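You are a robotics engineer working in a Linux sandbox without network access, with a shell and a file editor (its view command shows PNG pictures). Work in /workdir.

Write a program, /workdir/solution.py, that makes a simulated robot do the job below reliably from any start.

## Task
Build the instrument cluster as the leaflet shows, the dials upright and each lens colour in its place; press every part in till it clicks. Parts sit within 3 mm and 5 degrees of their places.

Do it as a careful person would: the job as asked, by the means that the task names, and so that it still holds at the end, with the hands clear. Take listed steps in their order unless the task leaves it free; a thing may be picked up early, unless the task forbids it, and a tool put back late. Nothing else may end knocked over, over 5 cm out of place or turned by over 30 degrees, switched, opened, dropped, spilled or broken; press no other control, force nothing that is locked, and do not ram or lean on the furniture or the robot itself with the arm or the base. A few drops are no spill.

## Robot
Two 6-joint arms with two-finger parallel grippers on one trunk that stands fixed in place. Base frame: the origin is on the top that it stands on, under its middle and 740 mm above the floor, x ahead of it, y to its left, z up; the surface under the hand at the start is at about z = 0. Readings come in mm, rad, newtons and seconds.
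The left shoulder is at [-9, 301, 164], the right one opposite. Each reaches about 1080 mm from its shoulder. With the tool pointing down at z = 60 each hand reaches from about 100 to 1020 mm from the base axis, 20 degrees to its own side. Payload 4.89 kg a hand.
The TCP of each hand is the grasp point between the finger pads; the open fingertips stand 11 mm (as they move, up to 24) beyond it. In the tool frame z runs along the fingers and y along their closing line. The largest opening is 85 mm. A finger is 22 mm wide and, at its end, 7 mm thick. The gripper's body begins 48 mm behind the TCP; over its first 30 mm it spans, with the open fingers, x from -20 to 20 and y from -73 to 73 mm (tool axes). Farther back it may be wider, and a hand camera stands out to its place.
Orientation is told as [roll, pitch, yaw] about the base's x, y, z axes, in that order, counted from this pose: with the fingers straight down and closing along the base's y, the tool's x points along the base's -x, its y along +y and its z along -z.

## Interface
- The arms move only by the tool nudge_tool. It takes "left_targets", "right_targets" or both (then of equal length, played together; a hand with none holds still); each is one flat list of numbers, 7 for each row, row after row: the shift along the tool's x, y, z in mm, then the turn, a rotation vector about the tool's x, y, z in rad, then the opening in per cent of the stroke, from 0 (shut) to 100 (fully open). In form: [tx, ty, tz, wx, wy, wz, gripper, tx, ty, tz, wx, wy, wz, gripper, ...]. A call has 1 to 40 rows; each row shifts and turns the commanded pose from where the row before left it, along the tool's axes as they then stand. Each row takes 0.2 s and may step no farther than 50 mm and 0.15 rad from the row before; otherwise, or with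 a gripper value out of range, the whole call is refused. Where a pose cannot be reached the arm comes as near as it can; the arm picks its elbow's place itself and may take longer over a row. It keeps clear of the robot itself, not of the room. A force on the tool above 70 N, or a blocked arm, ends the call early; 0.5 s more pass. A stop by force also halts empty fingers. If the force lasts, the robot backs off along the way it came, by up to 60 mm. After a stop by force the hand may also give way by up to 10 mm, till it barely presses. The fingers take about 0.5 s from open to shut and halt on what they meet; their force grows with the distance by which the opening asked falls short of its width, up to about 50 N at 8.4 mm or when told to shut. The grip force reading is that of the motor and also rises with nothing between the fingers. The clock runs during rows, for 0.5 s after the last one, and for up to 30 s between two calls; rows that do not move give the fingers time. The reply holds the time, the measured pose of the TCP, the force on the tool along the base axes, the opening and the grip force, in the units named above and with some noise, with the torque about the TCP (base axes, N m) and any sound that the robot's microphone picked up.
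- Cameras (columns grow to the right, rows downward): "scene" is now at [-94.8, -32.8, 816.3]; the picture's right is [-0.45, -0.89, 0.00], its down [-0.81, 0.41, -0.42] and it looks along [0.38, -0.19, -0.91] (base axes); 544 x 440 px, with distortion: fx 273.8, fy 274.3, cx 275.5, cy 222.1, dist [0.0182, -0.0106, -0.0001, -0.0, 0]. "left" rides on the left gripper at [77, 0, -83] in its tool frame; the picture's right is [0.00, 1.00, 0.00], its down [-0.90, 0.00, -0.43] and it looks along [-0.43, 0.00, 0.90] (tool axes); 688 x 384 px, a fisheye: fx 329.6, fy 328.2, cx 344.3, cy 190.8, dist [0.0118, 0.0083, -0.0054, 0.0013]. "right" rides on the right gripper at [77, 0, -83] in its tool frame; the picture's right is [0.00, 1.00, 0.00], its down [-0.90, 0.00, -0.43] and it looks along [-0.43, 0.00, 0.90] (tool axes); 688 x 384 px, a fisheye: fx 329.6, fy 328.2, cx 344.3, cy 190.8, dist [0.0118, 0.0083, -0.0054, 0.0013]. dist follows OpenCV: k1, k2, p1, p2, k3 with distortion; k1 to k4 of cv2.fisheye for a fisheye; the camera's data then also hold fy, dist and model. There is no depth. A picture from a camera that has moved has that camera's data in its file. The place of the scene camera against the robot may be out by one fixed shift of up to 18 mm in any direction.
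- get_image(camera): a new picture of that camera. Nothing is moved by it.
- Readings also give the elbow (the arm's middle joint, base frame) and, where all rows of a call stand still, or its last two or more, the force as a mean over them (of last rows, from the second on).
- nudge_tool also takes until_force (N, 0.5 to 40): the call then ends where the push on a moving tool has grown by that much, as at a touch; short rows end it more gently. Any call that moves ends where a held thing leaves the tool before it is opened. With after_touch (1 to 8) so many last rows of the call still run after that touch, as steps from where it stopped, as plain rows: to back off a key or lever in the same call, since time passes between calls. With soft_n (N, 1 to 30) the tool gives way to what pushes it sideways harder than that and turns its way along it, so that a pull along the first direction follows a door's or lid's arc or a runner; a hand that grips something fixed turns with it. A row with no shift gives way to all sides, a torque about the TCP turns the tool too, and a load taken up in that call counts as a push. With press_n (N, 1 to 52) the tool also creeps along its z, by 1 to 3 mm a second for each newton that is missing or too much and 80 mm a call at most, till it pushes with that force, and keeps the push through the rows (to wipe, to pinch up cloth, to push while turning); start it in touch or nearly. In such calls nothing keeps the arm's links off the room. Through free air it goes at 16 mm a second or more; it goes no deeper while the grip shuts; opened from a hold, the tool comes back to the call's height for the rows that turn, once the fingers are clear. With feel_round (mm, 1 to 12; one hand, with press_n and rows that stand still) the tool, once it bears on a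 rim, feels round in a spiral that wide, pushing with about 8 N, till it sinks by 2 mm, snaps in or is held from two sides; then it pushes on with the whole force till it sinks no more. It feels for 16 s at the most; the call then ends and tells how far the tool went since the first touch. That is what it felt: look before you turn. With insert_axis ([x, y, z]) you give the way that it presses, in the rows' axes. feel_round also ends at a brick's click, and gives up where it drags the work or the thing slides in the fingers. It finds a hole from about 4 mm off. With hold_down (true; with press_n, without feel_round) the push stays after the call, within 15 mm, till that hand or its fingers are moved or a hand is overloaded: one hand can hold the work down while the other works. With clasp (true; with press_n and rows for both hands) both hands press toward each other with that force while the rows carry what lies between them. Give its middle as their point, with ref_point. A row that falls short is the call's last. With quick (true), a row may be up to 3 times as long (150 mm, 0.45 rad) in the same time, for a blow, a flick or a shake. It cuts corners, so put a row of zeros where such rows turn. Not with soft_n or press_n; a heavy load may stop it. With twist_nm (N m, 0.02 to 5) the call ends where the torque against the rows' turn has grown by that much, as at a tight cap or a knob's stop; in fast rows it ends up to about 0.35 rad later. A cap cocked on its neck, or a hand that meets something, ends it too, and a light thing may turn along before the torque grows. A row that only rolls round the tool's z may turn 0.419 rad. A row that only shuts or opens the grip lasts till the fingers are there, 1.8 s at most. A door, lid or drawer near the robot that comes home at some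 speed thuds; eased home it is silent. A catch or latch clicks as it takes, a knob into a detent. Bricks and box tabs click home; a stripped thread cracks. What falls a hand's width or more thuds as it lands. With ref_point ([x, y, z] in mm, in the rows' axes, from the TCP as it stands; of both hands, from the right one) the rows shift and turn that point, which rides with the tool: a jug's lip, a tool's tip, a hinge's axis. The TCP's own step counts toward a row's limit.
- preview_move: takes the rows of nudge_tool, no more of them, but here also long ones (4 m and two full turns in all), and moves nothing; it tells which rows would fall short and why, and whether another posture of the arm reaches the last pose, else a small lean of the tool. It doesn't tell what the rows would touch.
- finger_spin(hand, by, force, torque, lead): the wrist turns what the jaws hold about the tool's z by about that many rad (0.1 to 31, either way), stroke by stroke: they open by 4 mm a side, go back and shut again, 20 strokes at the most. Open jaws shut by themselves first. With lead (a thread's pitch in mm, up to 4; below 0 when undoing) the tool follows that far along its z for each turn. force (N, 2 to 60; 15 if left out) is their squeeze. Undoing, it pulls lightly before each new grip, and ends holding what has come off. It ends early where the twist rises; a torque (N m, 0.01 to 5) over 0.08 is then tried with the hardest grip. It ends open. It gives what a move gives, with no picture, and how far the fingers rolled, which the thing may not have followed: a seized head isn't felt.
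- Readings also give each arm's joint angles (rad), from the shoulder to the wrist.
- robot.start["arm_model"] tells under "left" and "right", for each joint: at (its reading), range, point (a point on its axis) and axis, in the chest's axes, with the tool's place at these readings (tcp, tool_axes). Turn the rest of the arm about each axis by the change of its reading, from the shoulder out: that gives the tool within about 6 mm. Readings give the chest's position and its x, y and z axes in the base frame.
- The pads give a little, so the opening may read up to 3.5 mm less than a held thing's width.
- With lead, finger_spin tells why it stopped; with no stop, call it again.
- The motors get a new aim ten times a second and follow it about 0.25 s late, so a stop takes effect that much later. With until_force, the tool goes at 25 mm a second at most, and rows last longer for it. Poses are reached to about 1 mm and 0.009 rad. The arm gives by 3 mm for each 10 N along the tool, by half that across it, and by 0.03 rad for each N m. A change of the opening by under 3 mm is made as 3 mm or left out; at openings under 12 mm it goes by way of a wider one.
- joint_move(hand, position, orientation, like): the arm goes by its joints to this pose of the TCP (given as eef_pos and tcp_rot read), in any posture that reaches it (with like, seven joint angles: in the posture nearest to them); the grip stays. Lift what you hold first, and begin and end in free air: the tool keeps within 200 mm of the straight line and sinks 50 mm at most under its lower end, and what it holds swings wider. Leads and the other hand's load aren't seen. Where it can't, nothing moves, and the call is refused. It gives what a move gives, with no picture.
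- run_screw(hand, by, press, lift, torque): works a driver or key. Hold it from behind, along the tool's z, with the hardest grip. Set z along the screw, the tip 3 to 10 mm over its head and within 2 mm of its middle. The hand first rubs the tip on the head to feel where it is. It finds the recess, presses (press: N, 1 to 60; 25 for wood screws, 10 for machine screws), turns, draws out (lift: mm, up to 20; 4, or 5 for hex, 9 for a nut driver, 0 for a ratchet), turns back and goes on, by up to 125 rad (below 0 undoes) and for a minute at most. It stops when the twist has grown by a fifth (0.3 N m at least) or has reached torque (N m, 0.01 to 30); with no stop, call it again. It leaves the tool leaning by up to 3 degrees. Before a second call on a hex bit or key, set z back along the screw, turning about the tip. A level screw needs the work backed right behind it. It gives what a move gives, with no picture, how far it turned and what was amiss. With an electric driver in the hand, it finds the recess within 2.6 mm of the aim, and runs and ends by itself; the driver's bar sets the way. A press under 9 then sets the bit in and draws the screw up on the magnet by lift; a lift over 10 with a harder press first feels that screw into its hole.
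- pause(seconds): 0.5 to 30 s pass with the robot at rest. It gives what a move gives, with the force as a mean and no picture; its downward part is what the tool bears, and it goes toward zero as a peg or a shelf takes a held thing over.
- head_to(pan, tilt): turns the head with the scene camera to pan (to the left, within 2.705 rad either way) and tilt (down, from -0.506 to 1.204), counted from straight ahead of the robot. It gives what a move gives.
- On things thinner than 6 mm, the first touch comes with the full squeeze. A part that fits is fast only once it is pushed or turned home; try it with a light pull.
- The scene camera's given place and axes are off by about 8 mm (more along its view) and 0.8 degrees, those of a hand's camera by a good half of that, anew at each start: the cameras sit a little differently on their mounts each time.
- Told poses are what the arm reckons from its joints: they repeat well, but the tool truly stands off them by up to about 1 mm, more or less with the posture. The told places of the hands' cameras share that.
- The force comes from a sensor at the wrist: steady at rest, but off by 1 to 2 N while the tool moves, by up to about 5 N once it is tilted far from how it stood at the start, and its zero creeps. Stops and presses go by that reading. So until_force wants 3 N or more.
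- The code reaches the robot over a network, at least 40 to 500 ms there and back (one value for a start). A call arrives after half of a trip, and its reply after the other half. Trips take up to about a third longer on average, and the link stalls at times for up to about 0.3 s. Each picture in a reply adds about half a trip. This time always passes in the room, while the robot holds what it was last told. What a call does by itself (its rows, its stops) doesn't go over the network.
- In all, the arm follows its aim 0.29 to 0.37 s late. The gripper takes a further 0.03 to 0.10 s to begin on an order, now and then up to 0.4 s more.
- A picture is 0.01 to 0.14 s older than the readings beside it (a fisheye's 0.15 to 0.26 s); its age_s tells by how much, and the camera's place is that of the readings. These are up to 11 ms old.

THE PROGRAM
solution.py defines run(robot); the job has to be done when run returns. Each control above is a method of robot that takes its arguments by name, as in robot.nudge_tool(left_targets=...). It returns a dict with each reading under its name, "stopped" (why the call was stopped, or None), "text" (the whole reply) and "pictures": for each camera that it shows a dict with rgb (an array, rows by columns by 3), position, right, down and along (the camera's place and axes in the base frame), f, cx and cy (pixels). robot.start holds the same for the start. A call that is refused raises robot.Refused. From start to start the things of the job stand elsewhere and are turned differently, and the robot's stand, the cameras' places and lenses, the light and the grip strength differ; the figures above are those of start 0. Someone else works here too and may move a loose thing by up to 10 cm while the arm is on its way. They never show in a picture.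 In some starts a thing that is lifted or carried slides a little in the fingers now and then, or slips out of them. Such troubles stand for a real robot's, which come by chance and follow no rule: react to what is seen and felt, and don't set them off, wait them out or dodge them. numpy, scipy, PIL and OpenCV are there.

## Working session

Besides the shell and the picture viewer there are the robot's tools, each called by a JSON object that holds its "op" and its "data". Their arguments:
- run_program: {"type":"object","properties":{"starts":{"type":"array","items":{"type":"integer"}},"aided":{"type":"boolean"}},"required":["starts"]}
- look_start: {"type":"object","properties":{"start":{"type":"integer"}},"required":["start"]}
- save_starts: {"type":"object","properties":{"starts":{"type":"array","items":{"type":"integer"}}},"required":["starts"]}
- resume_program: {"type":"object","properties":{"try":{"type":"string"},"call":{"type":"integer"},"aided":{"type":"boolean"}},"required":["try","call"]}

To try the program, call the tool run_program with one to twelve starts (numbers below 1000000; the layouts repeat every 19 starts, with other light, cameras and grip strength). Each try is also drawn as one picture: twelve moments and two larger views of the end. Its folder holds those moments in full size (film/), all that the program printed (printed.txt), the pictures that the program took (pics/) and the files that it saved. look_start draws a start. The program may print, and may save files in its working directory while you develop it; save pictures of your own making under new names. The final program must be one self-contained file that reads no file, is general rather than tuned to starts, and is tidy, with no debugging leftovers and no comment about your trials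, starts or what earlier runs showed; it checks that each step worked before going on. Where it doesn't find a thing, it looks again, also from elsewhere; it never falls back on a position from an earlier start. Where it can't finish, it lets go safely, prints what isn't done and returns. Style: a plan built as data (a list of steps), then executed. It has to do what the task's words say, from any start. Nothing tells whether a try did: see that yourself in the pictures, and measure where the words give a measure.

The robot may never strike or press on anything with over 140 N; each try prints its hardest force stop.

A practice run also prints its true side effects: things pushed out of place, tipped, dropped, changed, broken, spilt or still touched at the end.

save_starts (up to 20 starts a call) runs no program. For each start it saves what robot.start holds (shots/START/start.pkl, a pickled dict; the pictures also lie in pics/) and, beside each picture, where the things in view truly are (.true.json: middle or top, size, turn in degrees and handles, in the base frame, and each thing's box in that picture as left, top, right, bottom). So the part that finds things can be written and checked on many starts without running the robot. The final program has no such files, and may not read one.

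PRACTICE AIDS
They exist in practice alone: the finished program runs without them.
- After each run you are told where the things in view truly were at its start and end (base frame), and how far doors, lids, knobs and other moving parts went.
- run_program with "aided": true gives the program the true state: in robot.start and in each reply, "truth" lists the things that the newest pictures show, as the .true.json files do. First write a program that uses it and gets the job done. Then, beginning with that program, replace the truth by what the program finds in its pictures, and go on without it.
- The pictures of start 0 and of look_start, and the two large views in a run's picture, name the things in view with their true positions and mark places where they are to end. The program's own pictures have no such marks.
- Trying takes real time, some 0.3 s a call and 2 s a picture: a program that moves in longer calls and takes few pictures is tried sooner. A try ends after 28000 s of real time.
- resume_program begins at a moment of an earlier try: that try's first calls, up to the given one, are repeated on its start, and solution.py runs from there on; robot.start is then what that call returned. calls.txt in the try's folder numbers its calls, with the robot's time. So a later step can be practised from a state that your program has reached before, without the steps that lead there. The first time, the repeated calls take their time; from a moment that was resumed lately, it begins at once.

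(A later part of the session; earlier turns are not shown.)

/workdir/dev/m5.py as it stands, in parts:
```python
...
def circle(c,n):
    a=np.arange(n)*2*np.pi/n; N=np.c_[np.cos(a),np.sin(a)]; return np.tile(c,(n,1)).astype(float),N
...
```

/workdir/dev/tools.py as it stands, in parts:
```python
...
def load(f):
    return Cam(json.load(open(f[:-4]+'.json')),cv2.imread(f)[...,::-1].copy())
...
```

```bash
cd /workdir && ls -la . dev runs shots/0 shots/0/* && cat dev/tools.py dev/base1.py
```

```text
-rw-r--r--  1 agent agent 2308253 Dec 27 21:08 shots/0/start.pkl

.:
total 36
drwxr-xr-x  7 agent agent 4096 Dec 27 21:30 .
drwxr-xr-x 22 root  root  4096 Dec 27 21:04 ..
drwxr-xr-x  2 agent agent 4096 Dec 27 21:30 dev
drwxr-xr-x  2 agent agent 4096 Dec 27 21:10 pics
drwxr-xr-x 12 agent agent 4096 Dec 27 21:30 runs
drwxr-xr-x 21 agent agent 4096 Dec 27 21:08 shots
-rw-r--r--  1 agent agent 3589 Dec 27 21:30 solution.py
drwxr-xr-x  3 agent agent 4096 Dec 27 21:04 start0

dev:
total 60
drwxr-xr-x 2 agent agent 4096 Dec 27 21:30 .
drwxr-xr-x 7 agent agent 4096 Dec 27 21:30 ..
-rw-r--r-- 1 agent agent 1254 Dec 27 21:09 base0.py
-rw-r--r-- 1 agent agent 2654 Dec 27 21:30 base1.py
-rw-r--r-- 1 agent agent  851 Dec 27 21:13 cal4.pkl
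-rw-r--r-- 1 agent agent  960 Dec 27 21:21 cal7.pkl
-rw-r--r-- 1 agent agent  175 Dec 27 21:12 m1.py
-rw-r--r-- 1 agent agent 1761 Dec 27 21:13 m2.py
-rw-r--r-- 1 agent agent  366 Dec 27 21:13 m3.py
-rw-r--r-- 1 agent agent  906 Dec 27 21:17 m4.py
-rw-r--r-- 1 agent agent 4397 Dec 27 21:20 m5.py
-rw-r--r-- 1 agent agent 1138 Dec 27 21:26 m6.py
-rw-r--r-- 1 agent agent  803 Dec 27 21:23 sheet.py
-rw-r--r-- 1 agent agent 1831 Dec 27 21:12 tools.py

runs:
total 48
drwxr-xr-x 12 agent agent 4096 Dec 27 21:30 .
drwxr-xr-x  7 agent agent 4096 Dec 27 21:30 ..
drwxr-xr-x  3 agent agent 4096 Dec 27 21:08 002_start1
drwxr-xr-x  4 agent agent 4096 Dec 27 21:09 003_start12
drwxr-xr-x  4 agent agent 4096 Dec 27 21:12 004_start12
drwxr-xr-x  4 agent agent 4096 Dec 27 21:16 005_start12
drwxr-xr-x  4 agent agent 4096 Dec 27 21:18 006_start12
drwxr-xr-x  4 agent agent 4096 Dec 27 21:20 007_start31
drwxr-xr-x  4 agent agent 4096 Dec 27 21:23 008_start31
drwxr-xr-x  4 agent agent 4096 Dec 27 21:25 009_start31
drwxr-xr-x  4 agent agent 4096 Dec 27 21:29 010_start12
drwxr-xr-x  4 agent agent 4096 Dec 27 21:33 011_start12

shots/0:
total 2268
drwxr-xr-x  3 agent agent    4096 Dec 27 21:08 .
drwxr-xr-x 21 agent agent    4096 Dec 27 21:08 ..
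drwxr-xr-x  2 agent agent    4096 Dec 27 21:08 pics
-rw-r--r--  1 agent agent 2308253 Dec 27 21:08 start.pkl

shots/0/pics:
total 1176
drwxr-xr-x 2 agent agent   4096 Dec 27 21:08 .
drwxr-xr-x 3 agent agent   4096 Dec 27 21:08 ..
-rw-r--r-- 1 agent agent    267 Jan  1  1970 000_left.json
-rw-r--r-- 1 agent agent 433800 Jan  1  1970 000_left.png
-rw-r--r-- 1 agent agent   2639 Jan  1  1970 000_left.true.json
-rw-r--r-- 1 agent agent    268 Jan  1  1970 000_right.json
-rw-r--r-- 1 agent agent 373930 Jan  1  1970 000_right.png
-rw-r--r-- 1 agent agent   2684 Jan  1  1970 000_right.true.json
-rw-r--r-- 1 agent agent    272 Jan  1  1970 000_scene.json
-rw-r--r-- 1 agent agent 357019 Jan  1  1970 000_scene.png
-rw-r--r-- 1 agent agent   2545 Jan  1  1970 000_scene.true.json
import numpy as np, cv2, json, glob, os
from scipy.spatial.transform import Rotation as Rot
from scipy.optimize import least_squares
class Cam:
    def __init__(s,d,rgb=None):
        s.d=d; s.rgb=rgb
        s.p=np.array(d['position'],float); R=np.array([d['right'],d['down'],d['along']],float).T
        u,_,vt=np.linalg.svd(R); s.R=u@vt
        s.f=np.array([d['f'],d['fy']]); s.c=np.array([d['cx'],d['cy']]); s.k=np.array(d['dist'])
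    def corr(s,x):
        c=Cam(s.d,s.rgb); c.p=s.p+s.R@x[:3]; c.R=s.R@Rot.from_rotvec(x[3:6]).as_matrix(); return c
    def proj(s,P):
        q=(np.asarray(P,float)-s.p)@s.R
        r=np.hypot(q[...,0],q[...,1])+1e-9; t=np.arctan2(r,q[...,2]); t2=t*t;k=s.k
        td=t*(1+t2*(k[0]+t2*(k[1]+t2*(k[2]+t2*k[3]))))
        return q[...,:2]*(td/r)[...,None]*s.f+s.c
    def ray(s,uv):
        m=(np.asarray(uv,float)-s.c)/s.f; td=np.linalg.norm(m,axis=-1)+1e-9; t=td.copy();k=s.k
        for _ in range(8):
            t2=t*t; t=td/(1+t2*(k[0]+t2*(k[1]+t2*(k[2]+t2*k[3]))))
        return np.concatenate([m*(np.sin(t)/td)[...,None],np.cos(t)[...,None]],-1)@s.R.T
    def hit(s,uv,z):
        r=s.ray(uv); return s.p+r*((z-s.p[2])/r[...,2])[...,None]
    def top(s,cx,cy,z,hx,hy,res):
        xs=cx+hx-np.arange(int(2*hx/res))*res; ys=cy+hy-np.arange(int(2*hy/res))*res
        X,Y=np.meshgrid(xs,ys,indexing='ij'); uv=s.proj(np.stack([X,Y,X*0+z],-1)).astype(np.float32)
        return cv2.remap(s.rgb,uv[...,0],uv[...,1],cv2.INTER_CUBIC)
def load(f):
    return Cam(json.load(open(f[:-4]+'.json')),cv2.imread(f)[...,::-1].copy())
def save(n,im): cv2.imwrite('/workdir/pics/'+n+'.png',np.ascontiguousarray(im[...,::-1]) if im.ndim==3 else im)
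def grid(ims,n):
    ims=list(ims)
    while len(ims)%n: ims.append(ims[0]*0)
    return np.vstack([np.hstack(ims[i:i+n]) for i in range(0,len(ims),n)])
import numpy as np, cv2, json, os, pickle
from scipy.spatial.transform import Rotation as Rot
DOWN=np.diag([-1.,1,-1])
def rz(a): return Rot.from_euler('z',a).as_matrix()
def ry(a): return Rot.from_euler('y',a).as_matrix()
def ori(yaw,lean=0): return rz(yaw)@ry(lean)@DOWN
def tip(w): return float(np.interp(w,[0,12,25,42,59,72,85],[24.1,24.1,23.9,22.3,19.3,15.7,11]))
class Arm:
    def __init__(s,robot,name):
        s.r=robot; s.n=name; s.g=100; s.read(robot.start); s.ap,s.aR=s.p.copy(),s.R.copy(); s.truth={}
    def read(s,r):
        s.last=r; s.p=np.array(r[s.n+'_eef_pos']); s.R=Rot.from_euler('xyz',r[s.n+'_tcp_rot']).as_matrix()@DOWN
        s.F=np.array(r[s.n+'_wrist_force']); s.w=r[s.n+'_grip_width']
    def rows(s,p,R,step,astep):
        rv=Rot.from_matrix(s.aR.T@R).as_rotvec()
        n=int(max(1,np.ceil(np.linalg.norm(p-s.ap)/step),np.ceil(np.linalg.norm(rv)/astep)))
        return [list((s.aR@Rot.from_rotvec(rv*i/n).as_matrix()).T@(p-s.ap)/n)+list(rv/n)+[s.g] for i in range(n)]
    def go(s,p=None,R=None,mm=None,step=45,astep=0.14,still=0,tag='',**kw):
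        p=s.ap if p is None else np.array(p,float); R=s.aR if R is None else R
        if mm is not None: s.g=min(100,mm/0.85)
        rows=s.rows(p,R,step,astep)+[[0]*6+[s.g]]*still
        r=s.r.nudge_tool(**{s.n+'_targets':[float(x) for q in rows for x in q]},**kw); s.read(r)
        s.ap,s.aR=p,R
        if r['stopped'] or 'press_n' in kw or np.linalg.norm(s.p-p)>2.5+0.3*np.linalg.norm(s.F):
            z=s.R[:,2]; s.ap=s.p-0.15*s.F-0.15*z*(z@s.F)
        extra=[l for l in r['text'].split('\n') if not l.startswith(('left','right','chest','head','clock','hardest','stops so')) or 'hand' in l]
        if tag or extra: print(tag,"got",s.p,r[s.n+"_tcp_rot"],"F",s.F,"w",s.w,[e[:60] if "changed by as" in e else e[:250] for e in extra])
        return r
    def by(s,d,**k): return s.go(s.ap+np.array(d,float),**k)
    def fine(s,p,R=None,tol=0.4,n=6):
        p=np.array(p,float); s.go(p,R,still=1)
        for i in range(n):
            e=p-s.p
            if np.linalg.norm(e[:2])<tol: break
            s.go(s.ap+e*0.7,still=1)
        print('fine',i,(p-s.p).round(2))
    def pic(s,cam=None):
        r=s.r.get_image(camera=cam or s.n); s.truth=r.get('truth'); return r['pictures'][cam or s.n]
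    def show(s,name):
        t=s.truth['things'] if isinstance(s.truth,dict) else s.truth
        print('   truth',[(x['centre'],x['yaw'],x['tilt']) for x in t if name in x['name']])
    def look(s,target,dist,yaw,lean):
        R=ori(yaw,lean); cam=np.array(target)-R@np.array([-0.43,0,0.903])*dist
        s.go(cam-R@np.array([77,0,-83.]),R,still=2); return s.pic()
```

```bash
cd /workdir && cat dev/m5.py && cat dev/sheet.py && cat solution.py | tail -80
```

```text
from tools import *
import pickle,sys
from scipy.ndimage import map_coordinates,gaussian_filter1d
cs=[load(f) for f in sorted(glob.glob('/workdir/runs/007*/pics/*right.png'))[1:13]]
def circle(c,n):
    a=np.arange(n)*2*np.pi/n; N=np.c_[np.cos(a),np.sin(a)]; return np.tile(c,(n,1)).astype(float),N
def poly(V,ns,closed=True):
    P=[];N=[]
    for i,n in enumerate(ns):
        if n==0: continue
        a,b=np.array(V[i],float),np.array(V[(i+1)%len(V)],float); t=(b-a)/np.linalg.norm(b-a)
        s=np.linspace(0.15,0.85,n)[:,None]; P.append(a+s*(b-a)); N.append(np.tile([t[1],-t[0]],(n,1)))
    return np.vstack(P),np.vstack(N)
D=dict(x=288.1,y=-206.5,yaw=0.,hu=50.,hn=52.,hv=84.,cf=19.,cn=9.,z0=10.,z1=24.,lo=3.5,z2=29.,su=-31.2,sp=32.3,sr=7.7,sz0=15.,sz1=27.5,hr=5.,pu=41.,pv=101.,bu=34.1,bv=94.5,br=3.7,bz=13.,cu=16.2,cl=35.2,cr=-42.1,cw=9.,ch=4.,bias=0.)
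keys=list(D)
def model(d):
    M=[]
    hu,hn,hv,cf,cn=d['hu'],d['hn'],d['hv'],d['cf'],d['cn']
    V=[(hu,-hv+cf),(hu,hv-cf),(hu-cf,hv),(-hn+cn,hv),(-hn,hv-cn),(-hn,-hv+cn),(-hn+cn,-hv),(hu-cf,-hv)]
    M.append((*poly(V,[20,5,12,3,24,3,12,5]),[(0,d['z0']),(0,d['z1']),(-d['lo'],d['z2'])],'b',1))
    for i in range(5):
        M.append((*circle((d['su'],d['sp']*(i-2)),16),[(d['sr'],d['sz0']),(d['sr'],d['sz1'])],'g',-1))
    pu,pv=d['pu'],d['pv']
    M.append((*poly([(pu,-pv),(pu,-hv),(pu,hv),(pu,pv),(-pu,pv),(-pu,hv),(-pu,-hv),(-pu,-pv)],[3,0,3,10,3,0,3,10]),[(0,0),(0,d['z0'])],'blue',1))
    for a in(-1,1):
        for b in(-1,1): M.append((*circle((a*d['bu'],b*d['bv']),8),[(d['br'],d['z0']),(d['br'],d['bz'])],'g',1))
    for v in (d['cl'],d['cr']):
        u,w,h=d['cu'],d['cw'],d['ch']
        M.append((*poly([(u+h,v-w),(u+h,v+w),(u-h,v+w),(u-h,v-w)],[4,2,4,2]),[(0,d['sz0']+0.3)],'blue',-1))
    return M
def sil(c,d,M):
    R=Rot.from_euler('z',d['yaw']).as_matrix()[:2,:2]; out=[];Ts=[]
    for P,N,prof,ch,sg in M:
        P=P@R.T+[d['x'],d['y']]; N=N@R.T; pr=np.array(prof)
        a=((P-c.p[:2])*N).sum(1)[:,None]+pr[:,0]; k=np.argmax(np.arctan2(a,c.p[2]-pr[:,1]),1)
        out.append(np.c_[P+N*pr[k,0:1],pr[k,1]]); Ts.append(np.c_[-N[:,1],N[:,0],0*N[:,0]])
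    return np.vstack(out),np.vstack(Ts)
def measure(c,d,M,span):
    P,T=sil(c,d,M); uv=c.proj(P); t=c.proj(P+T*0.1)-uv; t/=np.linalg.norm(t,axis=1)[:,None]; n=np.c_[-t[:,1],t[:,0]]
    im=c.rgb.astype('f4'); s=np.arange(-span-2,span+2.01,0.25)
    ch=np.concatenate([[m[3]]*len(m[0]) for m in M]); sg=np.concatenate([[m[4]]*len(m[0]) for m in M])
    prof=0
    for w in(-1,0,1):
        q=(uv[:,None]+w*t[:,None]+s[None,:,None]*n[:,None]).astype('f4'); prof=prof+cv2.remap(im,q[...,0],q[...,1],cv2.INTER_CUBIC)/3
    W={'b':(0.2,0.3,0.5),'g':(0.34,0.33,0.33),'blue':(-1,0,1)}
    f=(prof*np.array([W[k] for k in ch])[:,None]).sum(2)*sg[:,None]
    g=-gaussian_filter1d(f,2.5,axis=1,order=1)*4; g=g[:,8:-8]; s=s[8:-8]; k=g.argmax(1); ok=(k>0)&(k<len(s)-1)&(g.max(1)>8)
    k=k.clip(1,len(s)-2); i=np.arange(len(k)); a,b,e=g[i,k-1],g[i,k],g[i,k+1]; off=s[k]+0.25*0.5*(a-e)/np.minimum(a-2*b+e,-1e-6)
    ok&=(uv[:,0]>5)&(uv[:,0]<683)&(uv[:,1]>5)&(uv[:,1]<379)&~((uv[:,1]>243)&(abs(uv[:,0]-344)>105))
    return uv+off[:,None]*n,n,ok,sg*(ch!='blue')
mode=sys.argv[1]
def cor(c,x):
    k=c.corr(x); k.f=c.f*(1+x[6]); k.c=c.c+x[7:9]; return k
x=np.zeros(9); d=dict(D)
for it,span in enumerate((12,8,5,3,3,2,2)):
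    M=model(d); obs=[measure(cor(c,x),d,M,span) for c in cs]
    free=keys[:3] if it<2 else keys
    def f(v):
        e=dict(d); e.update(zip(free,v[9:])); M=model(e); r=[]
        for c,(o,n,ok,sg) in zip(cs,obs):
            k=cor(c,v[:9]); r.append((((k.proj(sil(k,e,M)[0])-o)*n).sum(1)+sg*e['bias'])[ok])
        return np.concatenate(r+[v[6:9]*np.array([1e2,.1,.1])*(1000 if mode=='a' or it<3 else 1),[(e[k]-D[k])*0.2 for k in free]])
    r=least_squares(f,np.r_[x,[d[k] for k in free]],loss='cauchy',f_scale=span/6,x_scale='jac',max_nfev=12); x=r.x[:9]; d.update(zip(free,r.x[9:]))
    print(it,len(r.fun),np.median(abs(r.fun)).round(3),x.round(4))
print({k:round(float(v),2) for k,v in d.items()},d['yaw'])
pickle.dump((x,d),open('cal7.pkl','wb'))
ims=[]
for j in (0,2,5,11):
    c=cor(cs[j],x); im=cv2.resize(c.rgb,None,fx=2,fy=2,interpolation=cv2.INTER_CUBIC)
    for p in c.proj(sil(c,d,model(d))[0]): cv2.circle(im,tuple((p*2+0.5).round().astype(int)),1,(255,0,0),-1)
    ims.append(im[20:680,260:1120][::-1,::-1])
save('a',grid(ims,2))
import sys,glob,cv2,numpy as np
run=sorted(glob.glob('/workdir/runs/'+sys.argv[1]+'*'))[-1]
f=[x for x in sorted(glob.glob(run+'/pics/*.png')) if '/000_' not in x]
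sel=eval('f'+sys.argv[2]) if sys.argv[2][0]=='[' else [f[int(i)] for i in sys.argv[2].split(',')]
crop=len(sys.argv)>3
ims=[]
for x in sel:
    im=cv2.imread(x)
    im=cv2.resize(im,(688,384)) if 'scene' in x else im[::-1,::-1]
    if crop: im=cv2.resize(im[20:250,200:490],None,fx=1.4,fy=1.4,interpolation=cv2.INTER_CUBIC)
    im=np.ascontiguousarray(im); cv2.putText(im,x.split('/')[-1][:-4]+' #%d'%f.index(x),(3,im.shape[0]-6),0,0.5,(0,255,255),1); ims.append(im)
n=4 if crop else 2
while len(ims)%n: ims.append(ims[0]*0)
cv2.imwrite('/workdir/pics/a.png',np.vstack([np.hstack(ims[i:i+n]) for i in range(0,len(ims),n)])); print(len(f))
import numpy as np, cv2, json, os, pickle
from scipy.spatial.transform import Rotation as Rot
DOWN=np.diag([-1.,1,-1])
def rz(a): return Rot.from_euler('z',a).as_matrix()
def ry(a): return Rot.from_euler('y',a).as_matrix()
def ori(yaw,lean=0): return rz(yaw)@ry(lean)@DOWN
def tip(w): return float(np.interp(w,[0,12,25,42,59,72,85],[24.1,24.1,23.9,22.3,19.3,15.7,11]))
class Arm:
    def __init__(s,robot,name):
        s.r=robot; s.n=name; s.g=100; s.read(robot.start); s.ap,s.aR=s.p.copy(),s.R.copy(); s.truth={}
    def read(s,r):
        s.last=r; s.p=np.array(r[s.n+'_eef_pos']); s.R=Rot.from_euler('xyz',r[s.n+'_tcp_rot']).as_matrix()@DOWN
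        s.F=np.array(r[s.n+'_wrist_force']); s.w=r[s.n+'_grip_width']
    def rows(s,p,R,step,astep):
        rv=Rot.from_matrix(s.aR.T@R).as_rotvec()
        n=int(max(1,np.ceil(np.linalg.norm(p-s.ap)/step),np.ceil(np.linalg.norm(rv)/astep)))
        return [list((s.aR@Rot.from_rotvec(rv*i/n).as_matrix()).T@(p-s.ap)/n)+list(rv/n)+[s.g] for i in range(n)]
    def go(s,p=None,R=None,mm=None,step=45,astep=0.14,still=0,tag='',**kw):
        p=s.ap if p is None else np.array(p,float); R=s.aR if R is None else R
        if mm is not None: s.g=min(100,mm/0.85)
        rows=s.rows(p,R,step,astep)+[[0]*6+[s.g]]*still
        r=s.r.nudge_tool(**{s.n+'_targets':[float(x) for q in rows for x in q]},**kw); s.read(r)
        s.ap,s.aR=p,R
        if r['stopped'] or 'press_n' in kw or np.linalg.norm(s.p-p)>2.5+0.3*np.linalg.norm(s.F):
            z=s.R[:,2]; s.ap=s.p-0.15*s.F-0.15*z*(z@s.F)
        extra=[l for l in r['text'].split('\n') if not l.startswith(('left','right','chest','head','clock','hardest','stops so')) or 'hand' in l]
        if tag or extra: print(tag,"got",s.p,r[s.n+"_tcp_rot"],"F",s.F,"w",s.w,[e[:60] if "changed by as" in e else e[:250] for e in extra])
        return r
    def by(s,d,**k): return s.go(s.ap+np.array(d,float),**k)
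    def fine(s,p,R=None,tol=0.4,n=6):
        p=np.array(p,float); s.go(p,R,still=1)
        for i in range(n):
            e=p-s.p
            if np.linalg.norm(e[:2])<tol: break
            s.go(s.ap+e*0.7,still=1)
        print('fine',i,(p-s.p).round(2))
    def pic(s,cam=None):
        r=s.r.get_image(camera=cam or s.n); s.truth=r.get('truth'); return r['pictures'][cam or s.n]
    def show(s,name):
        t=s.truth['things'] if isinstance(s.truth,dict) else s.truth
        print('   truth',[(x['centre'],x['yaw'],x['tilt']) for x in t if name in x['name']])
    def look(s,target,dist,yaw,lean):
        R=ori(yaw,lean); cam=np.array(target)-R@np.array([-0.43,0,0.903])*dist
        s.go(cam-R@np.array([77,0,-83.]),R,still=2); return s.pic()
H=np.array([287.9,-205.0,0])
def run(robot):
    A=Arm(robot,'right'); A.g=0
    def trial(k,off,**kw):
        print('---',k,off,kw)
        p=H+[-31,32*k,74.1]
        A.go(p+[0,0,16]); A.fine(p+[off[0],off[1],9],n=3)
        A.go(A.ap+[0,0,-10],step=2,until_force=5); print('off',(A.p-p).round(1))
        t=A.last['clock']
        r=A.go(still=10,**kw); print('off',(A.p-p).round(1),A.F,'dt',round(r['clock']-t,1))
        return 'heard' in r['text']
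    for off,kw in (((-1.5,0),dict(press_n=9,soft_n=1)),((0,2),dict(press_n=9,soft_n=1)),((-1.5,0),dict(press_n=9,feel_round=4)),((2,2),dict(press_n=9,feel_round=4)),((0,0),dict(press_n=9)),((0.7,0),dict(press_n=9)),((0,-0.8),dict(press_n=9)),((0,0.8),dict(press_n=9)),((-1.3,1.3),dict(press_n=35,feel_round=4))):
        if trial(0,off,**kw): break
    A.pic(); A.show('blue')
    A.go(A.p,still=1); A.go(mm=30,still=1,tag='open'); A.by([0,0,50],still=2); A.pic(); A.show('blue')
```

```bash
cd /workdir && ls start0/pics; cat shots/0/pics/000_scene.true.json; echo; python3 -c "
import pickle
d=pickle.load(open('shots/0/start.pkl','rb'))
for k,v in d.items():
    if k=='pictures':
        for c,p in v.items(): print(c,{a:(b if a!='rgb' else b.shape) for a,b in p.items()})
    else: print(k,v)
"
```

```text
000_left.json
000_left.png
000_right.json
000_right.png
000_scene.json
000_scene.png
{"time_s": 0.0, "things": [{"name": "warning bulb", "centre": [368.0, 99.0, 6.0], "size": [12.0, 12.0, 24.0], "yaw": -45.0, "tilt": 90, "foot_top_z": [0.0, 12.0], "box": [165, 225, 171, 232]}, {"name": "warning bulb", "centre": [354.0, -319.0, 6.0], "size": [12.0, 12.0, 24.0], "yaw": 156.0, "tilt": 90, "foot_top_z": [0.0, 12.0], "box": [283, 179, 286, 186]}, {"name": "warning bulb", "centre": [412.0, -371.0, 6.0], "size": [12.0, 12.0, 24.0], "yaw": 52.0, "tilt": 90, "foot_top_z": [0.0, 12.0], "box": [286, 163, 293, 167]}, {"name": "warning bulb", "centre": [448.0, -488.0, 6.0], "size": [12.0, 12.0, 24.0], "yaw": -88.0, "tilt": 90, "foot_top_z": [0.0, 12.0]}, {"name": "warning bulb", "centre": [399.0, -438.0, 6.0], "size": [12.0, 12.0, 24.0], "yaw": 173.0, "tilt": 90, "foot_top_z": [0.0, 12.0]}, {"name": "speedometer", "centre": [99.0, -220.0, 13.0], "size": [55.0, 59.0, 26.0], "yaw": 104.0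, "tilt": 0, "foot_top_z": [0.0, 26.0], "box": [284, 246, 303, 266]}, {"name": "fuel gauge", "centre": [254.0, -45.0, 13.0], "size": [45.0, 49.0, 26.0], "yaw": -24.0, "tilt": 0, "foot_top_z": [0.0, 26.0], "box": [215, 229, 231, 246]}, {"name": "cluster cover", "centre": [224.0, -412.0, 20.0], "size": [168.0, 106.0, 40.0], "yaw": -90.0, "tilt": 0, "foot_top_z": [0.0, 40.0]}, {"name": "large bezel", "centre": [138.0, -1.0, 7.0], "size": [58.0, 58.0, 14.0], "yaw": -162.0, "tilt": 0, "foot_top_z": [0.0, 14.0], "box": [214, 268, 233, 287]}, {"name": "small bezel", "centre": [372.0, -30.0, 7.0], "size": [48.0, 48.0, 14.0], "yaw": -131.0, "tilt": 0, "foot_top_z": [0.0, 14.0], "box": [198, 204, 212, 218]}, {"name": "orange lens", "centre": [189.0, -70.0, 8.0], "size": [22.0, 22.0, 16.0], "yaw": 28.0, "tilt": 0, "foot_top_z": [0.0, 16.0], "box": [234, 249, 241, 256]}, {"name": "green lens", "centre": [381.0, -257.0, 8.0], "size": [22.0, 22.0, 16.0], "yaw": -155.0, "tilt": 0, "foot_top_z": [0.0, 16.0], "box": [262, 180, 268, 186]}, {"name": "blue lens", "centre": [369.0, -201.0, 8.0], "size": [22.0, 22.0, 16.0], "yaw": 49.0, "tilt": 0, "foot_top_z": [0.0, 16.0], "box": [249, 188, 255, 195]}, {"name": "red lens", "centre": [350.0, -465.0, 8.0], "size": [22.0, 22.0, 16.0], "yaw": 76.0, "tilt": 0, "foot_top_z": [0.0, 16.0]}, {"name": "orange lens", "centre": [59.0, -290.0, 8.0], "size": [22.0, 22.0, 16.0], "yaw": -147.0, "tilt": 0, "foot_top_z": [0.0, 16.0]}, {"name": "friction plate", "centre": [358.0, -585.0, 12.0], "size": [103.0, 103.0, 3.0], "yaw": -90.0, "tilt": 0, "foot_top_z": [10.0, 13.0], "box": [334, 142, 362, 164]}]}
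stopped None
text clock: 0.0
left_eef_pos: [474.2, 25.6, 292.1]
left_tcp_rot: [0.0, 0.0, 0.002]
left_wrist_force: [0.0, 0.0, 0.0]
left_ft_torque: [0.0, 0.0, 0.0]
left_grip_width: 85.1
left_finger_force: 0.0
left_joint angles: [0.525, 0.159, 0.0, 1.538, 1.696, 1.571, 0.525]
left_elbow: [114.9, 379.8, 584.0]
right_eef_pos: [386.6, -459.3, 244.2]
right_tcp_rot: [0.0, 0.0, 0.002]
right_wrist_force: [0.0, 0.0, 0.0]
right_ft_torque: [0.0, 0.0, 0.0]
right_grip_width: 85.1
right_finger_force: 0.1
right_joint angles: [-0.541, -0.457, 0.0, 2.18, 1.723, 1.571, -0.541]
right_elbow: [-97.2, -317.8, 545.0]
chest position: [-0.2, -0.1, 164.0]
chest axes: [[1.0, 0.0004, 0.0], [-0.0004, 1.0, 0.0], [0.0, 0.0, 1.0]]
head pan, tilt: [-0.468, 1.133]
clock 0.0
left_eef_pos [474.2, 25.6, 292.1]
left_tcp_rot [0.0, 0.0, 0.002]
left_wrist_force [0.0, 0.0, 0.0]
left_ft_torque [0.0, 0.0, 0.0]
left_grip_width 85.1
left_finger_force 0.0
left_joint angles [0.525, 0.159, 0.0, 1.538, 1.696, 1.571, 0.525]
left_elbow [114.9, 379.8, 584.0]
right_eef_pos [386.6, -459.3, 244.2]
right_tcp_rot [0.0, 0.0, 0.002]
right_wrist_force [0.0, 0.0, 0.0]
right_ft_torque [0.0, 0.0, 0.0]
right_grip_width 85.1
right_finger_force 0.1
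right_joint angles [-0.541, -0.457, 0.0, 2.18, 1.723, 1.571, -0.541]
right_elbow [-97.2, -317.8, 545.0]
chest position [-0.2, -0.1, 164.0]
chest axes [[1.0, 0.0004, 0.0], [-0.0004, 1.0, 0.0], [0.0, 0.0, 1.0]]
head pan, tilt [-0.468, 1.133]
scene {'position': array([-94.8, -32.8, 816.3]), 'right': array([-0.4498, -0.8931,  0.    ]), 'down': array([-0.8087,  0.4073, -0.4244]), 'along': array([ 0.379 , -0.1909, -0.9055]), 'f': 273.8, 'cx': 275.5, 'cy': 222.1, 'fy': 274.3, 'dist': array([ 0.0182, -0.0106, -0.0001, -0.    ,  0.    ]), 'model': 'radial', 'age_s': 0.035, 'rgb': (440, 544, 3)}
right {'position': array([ 308.6, -460.7,  326.7]), 'right': array([-1.5e-03,  1.0e+00,  3.0e-04]), 'down': array([0.9023, 0.0012, 0.4311]), 'along': array([ 0.4311,  0.001 , -0.9023]), 'f': 329.6, 'cx': 344.3, 'cy': 190.8, 'fy': 328.2, 'dist': array([ 0.0118,  0.0083, -0.0054,  0.0013]), 'model': 'fisheye', 'age_s': 0.232, 'rgb': (384, 688, 3)}
left {'position': array([396.7,  26. , 375.9]), 'right': array([-1.3e-03,  1.0e+00,  9.0e-04]), 'down': array([9.027e-01, 8.000e-04, 4.302e-01]), 'along': array([ 0.4302,  0.0013, -0.9027]), 'f': 329.6, 'cx': 344.3, 'cy': 190.8, 'fy': 328.2, 'dist': array([ 0.0118,  0.0083, -0.0054,  0.0013]), 'model': 'fisheye', 'age_s': 0.198, 'rgb': (384, 688, 3)}
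arm_model {'left': {'at': [0.52447, 0.15882, 0.0, 1.53833, 1.69663, 1.57115, 0.52517], 'range': [[-2.96706, 2.96706], [-1.65806, 1.95477], [0.0, 0.0], [0.03491, 2.86234], [-1.15192, 4.76475], [-2.96706, 2.96706], [-3.05433, 3.05433]], 'point': [[60.0, 420.0, 0.0], [-9.1, 300.6, 0.0], [-9.1, 300.6, 0.0], [114.7, 380.3, 419.7], [451.3, 185.5, 370.3], [387.7, 75.6, 370.3], [474.2, 25.6, 270.2]], 'axis': [[0.0, 0.0, -1.0], [0.5008, 0.8656, 0.0], [0.0, 0.0, 0.0], [0.5008, 0.8656, 0.0], [-0.5008, -0.8656, 0.0], [0.8656, -0.5008, -0.0006], [0.0004, -0.0005, 1.0]], 'slides': [False, False, False, False, False, False, False], 'tcp': [474.1, 25.7, 128.2], 'tool_axes': [[-1.0, -0.0007, 0.0004], [-0.0007, 1.0, 0.0005], [-0.0004, 0.0005, -1.0]]}, 'right': {'at': [-0.54018, -0.45675, 0.0, 2.17904, 1.72264, 1.57045, -0.54105], 'range': [[-2.96706, 2.96706], [-1.65806, 1.95477], [0.0, 0.0], [0.03491, 2.86234], [-1.15192, 4.76475], [-2.96706, 2.96706], [-3.05433, 3.05433]], 'point': [[60.0, -420.0, 0.0], [131.0, -301.7, 0.0], [131.0, -301.7, 0.0], [-97.1, -317.6, 381.5], [235.2, -516.9, 322.3], [300.5, -408.0, 322.3], [386.3, -459.4, 222.3]], 'axis': [[0.0, 0.0, 1.0], [0.5144, 0.8576, 0.0], [0.0, 0.0, 0.0], [0.5144, 0.8576, 0.0], [-0.5144, -0.8576, 0.0], [-0.8576, 0.5144, -0.0003], [0.0004, 0.0001, -1.0]], 'slides': [False, False, False, False, False, False, False], 'tcp': [386.4, -459.4, 80.3], 'tool_axes': [[-1.0, -0.0009, -0.0004], [-0.0009, 1.0, 0.0001], [0.0004, 0.0001, -1.0]]}}
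```

View /workdir/start0/pics/000_scene.png

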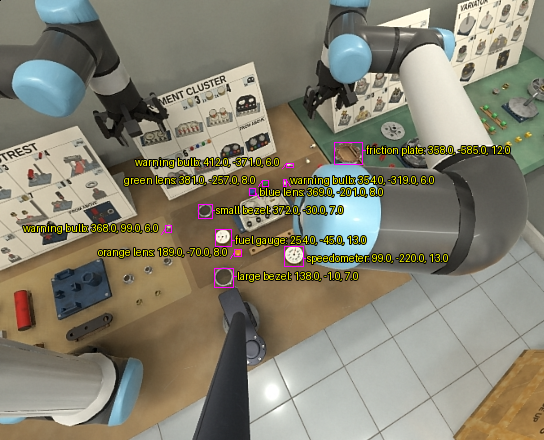

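```bash
cd /workdir && cat > dev/lay.py <<'E'
import json,glob,numpy as np,cv2,pickle
def things(s):
    T={}
    for f in glob.glob(f'/workdir/shots/{s}/pics/*.true.json'):
        for t in json.load(open(f))['things']: T[(t['name'],tuple(t['centre']))]=t
    return list(T.values())
if __name__=='__main__':
    ims=[]
    names=set()
    for s in range(19):
        im=np.full((330,440,3),255,np.uint8)
        P=lambda x,y:(int((200-y)*0.45),int((680-x)*0.45))
        for t in things(s):
            n=t['name'];x,y,z=t['centre'];names.add(n)
            col=(0,140,255) if 'orange' in n else (0,160,0) if 'green' in n else (255,0,0) if 'blue l' in n else (0,0,255) if 'red l' in n else (0,200,200) if 'bulb' in n else (0,0,0) if 'cover' in n else (120,120,120) if 'bezel' in n else (200,0,200) if n in('speedometer','fuel gauge') else (200,200,200)
            a=np.radians(t['yaw']);sx,sy=t['size'][:2]
            if 'cover' in n or col==(200,200,200):
                c=[P(x+i*sx/2*np.cos(a)-j*sy/2*np.sin(a),y+i*sx/2*np.sin(a)+j*sy/2*np.cos(a)) for i,j in((1,1),(1,-1),(-1,-1),(-1,1))]
                cv2.polylines(im,[np.array(c)],True,col,1)
            else: cv2.circle(im,P(x,y),int(max(sx,14)*0.225),col,-1 if 'bezel' not in n else 2)
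        cv2.circle(im,P(60,-420),34,(90,90,90),1);cv2.circle(im,P(0,0),25,(90,90,90),1)
        d=pickle.load(open(f'/workdir/shots/{s}/start.pkl','rb'))
        b=np.array(d['arm_model']['right']['point'][0])@np.array(d['chest axes'])+d['chest position']
        cv2.putText(im,f"{s} {b.round(0)} {d['chest axes'][0][1]}",(3,12),0,0.4,(0,0,0),1); cv2.rectangle(im,(0,0),(439,329),(0,0,0),1)
        ims.append(im)
    ims.append(ims[0]*0)
    cv2.imwrite('/workdir/pics/a.png',np.vstack([np.hstack(ims[i:i+4]) for i in range(0,20,4)])); print(names)
E
python3 dev/lay.py
```

```text
{'orange lens', 'warning bulb', 'large bezel', 'green lens', 'small bezel', 'red lens', 'friction plate', 'footrest nut', 'speedometer', 'blue lens', 'leaflet', 'fuel gauge', 'cluster cover', 'clutch spring', 'lifter plate'}
```

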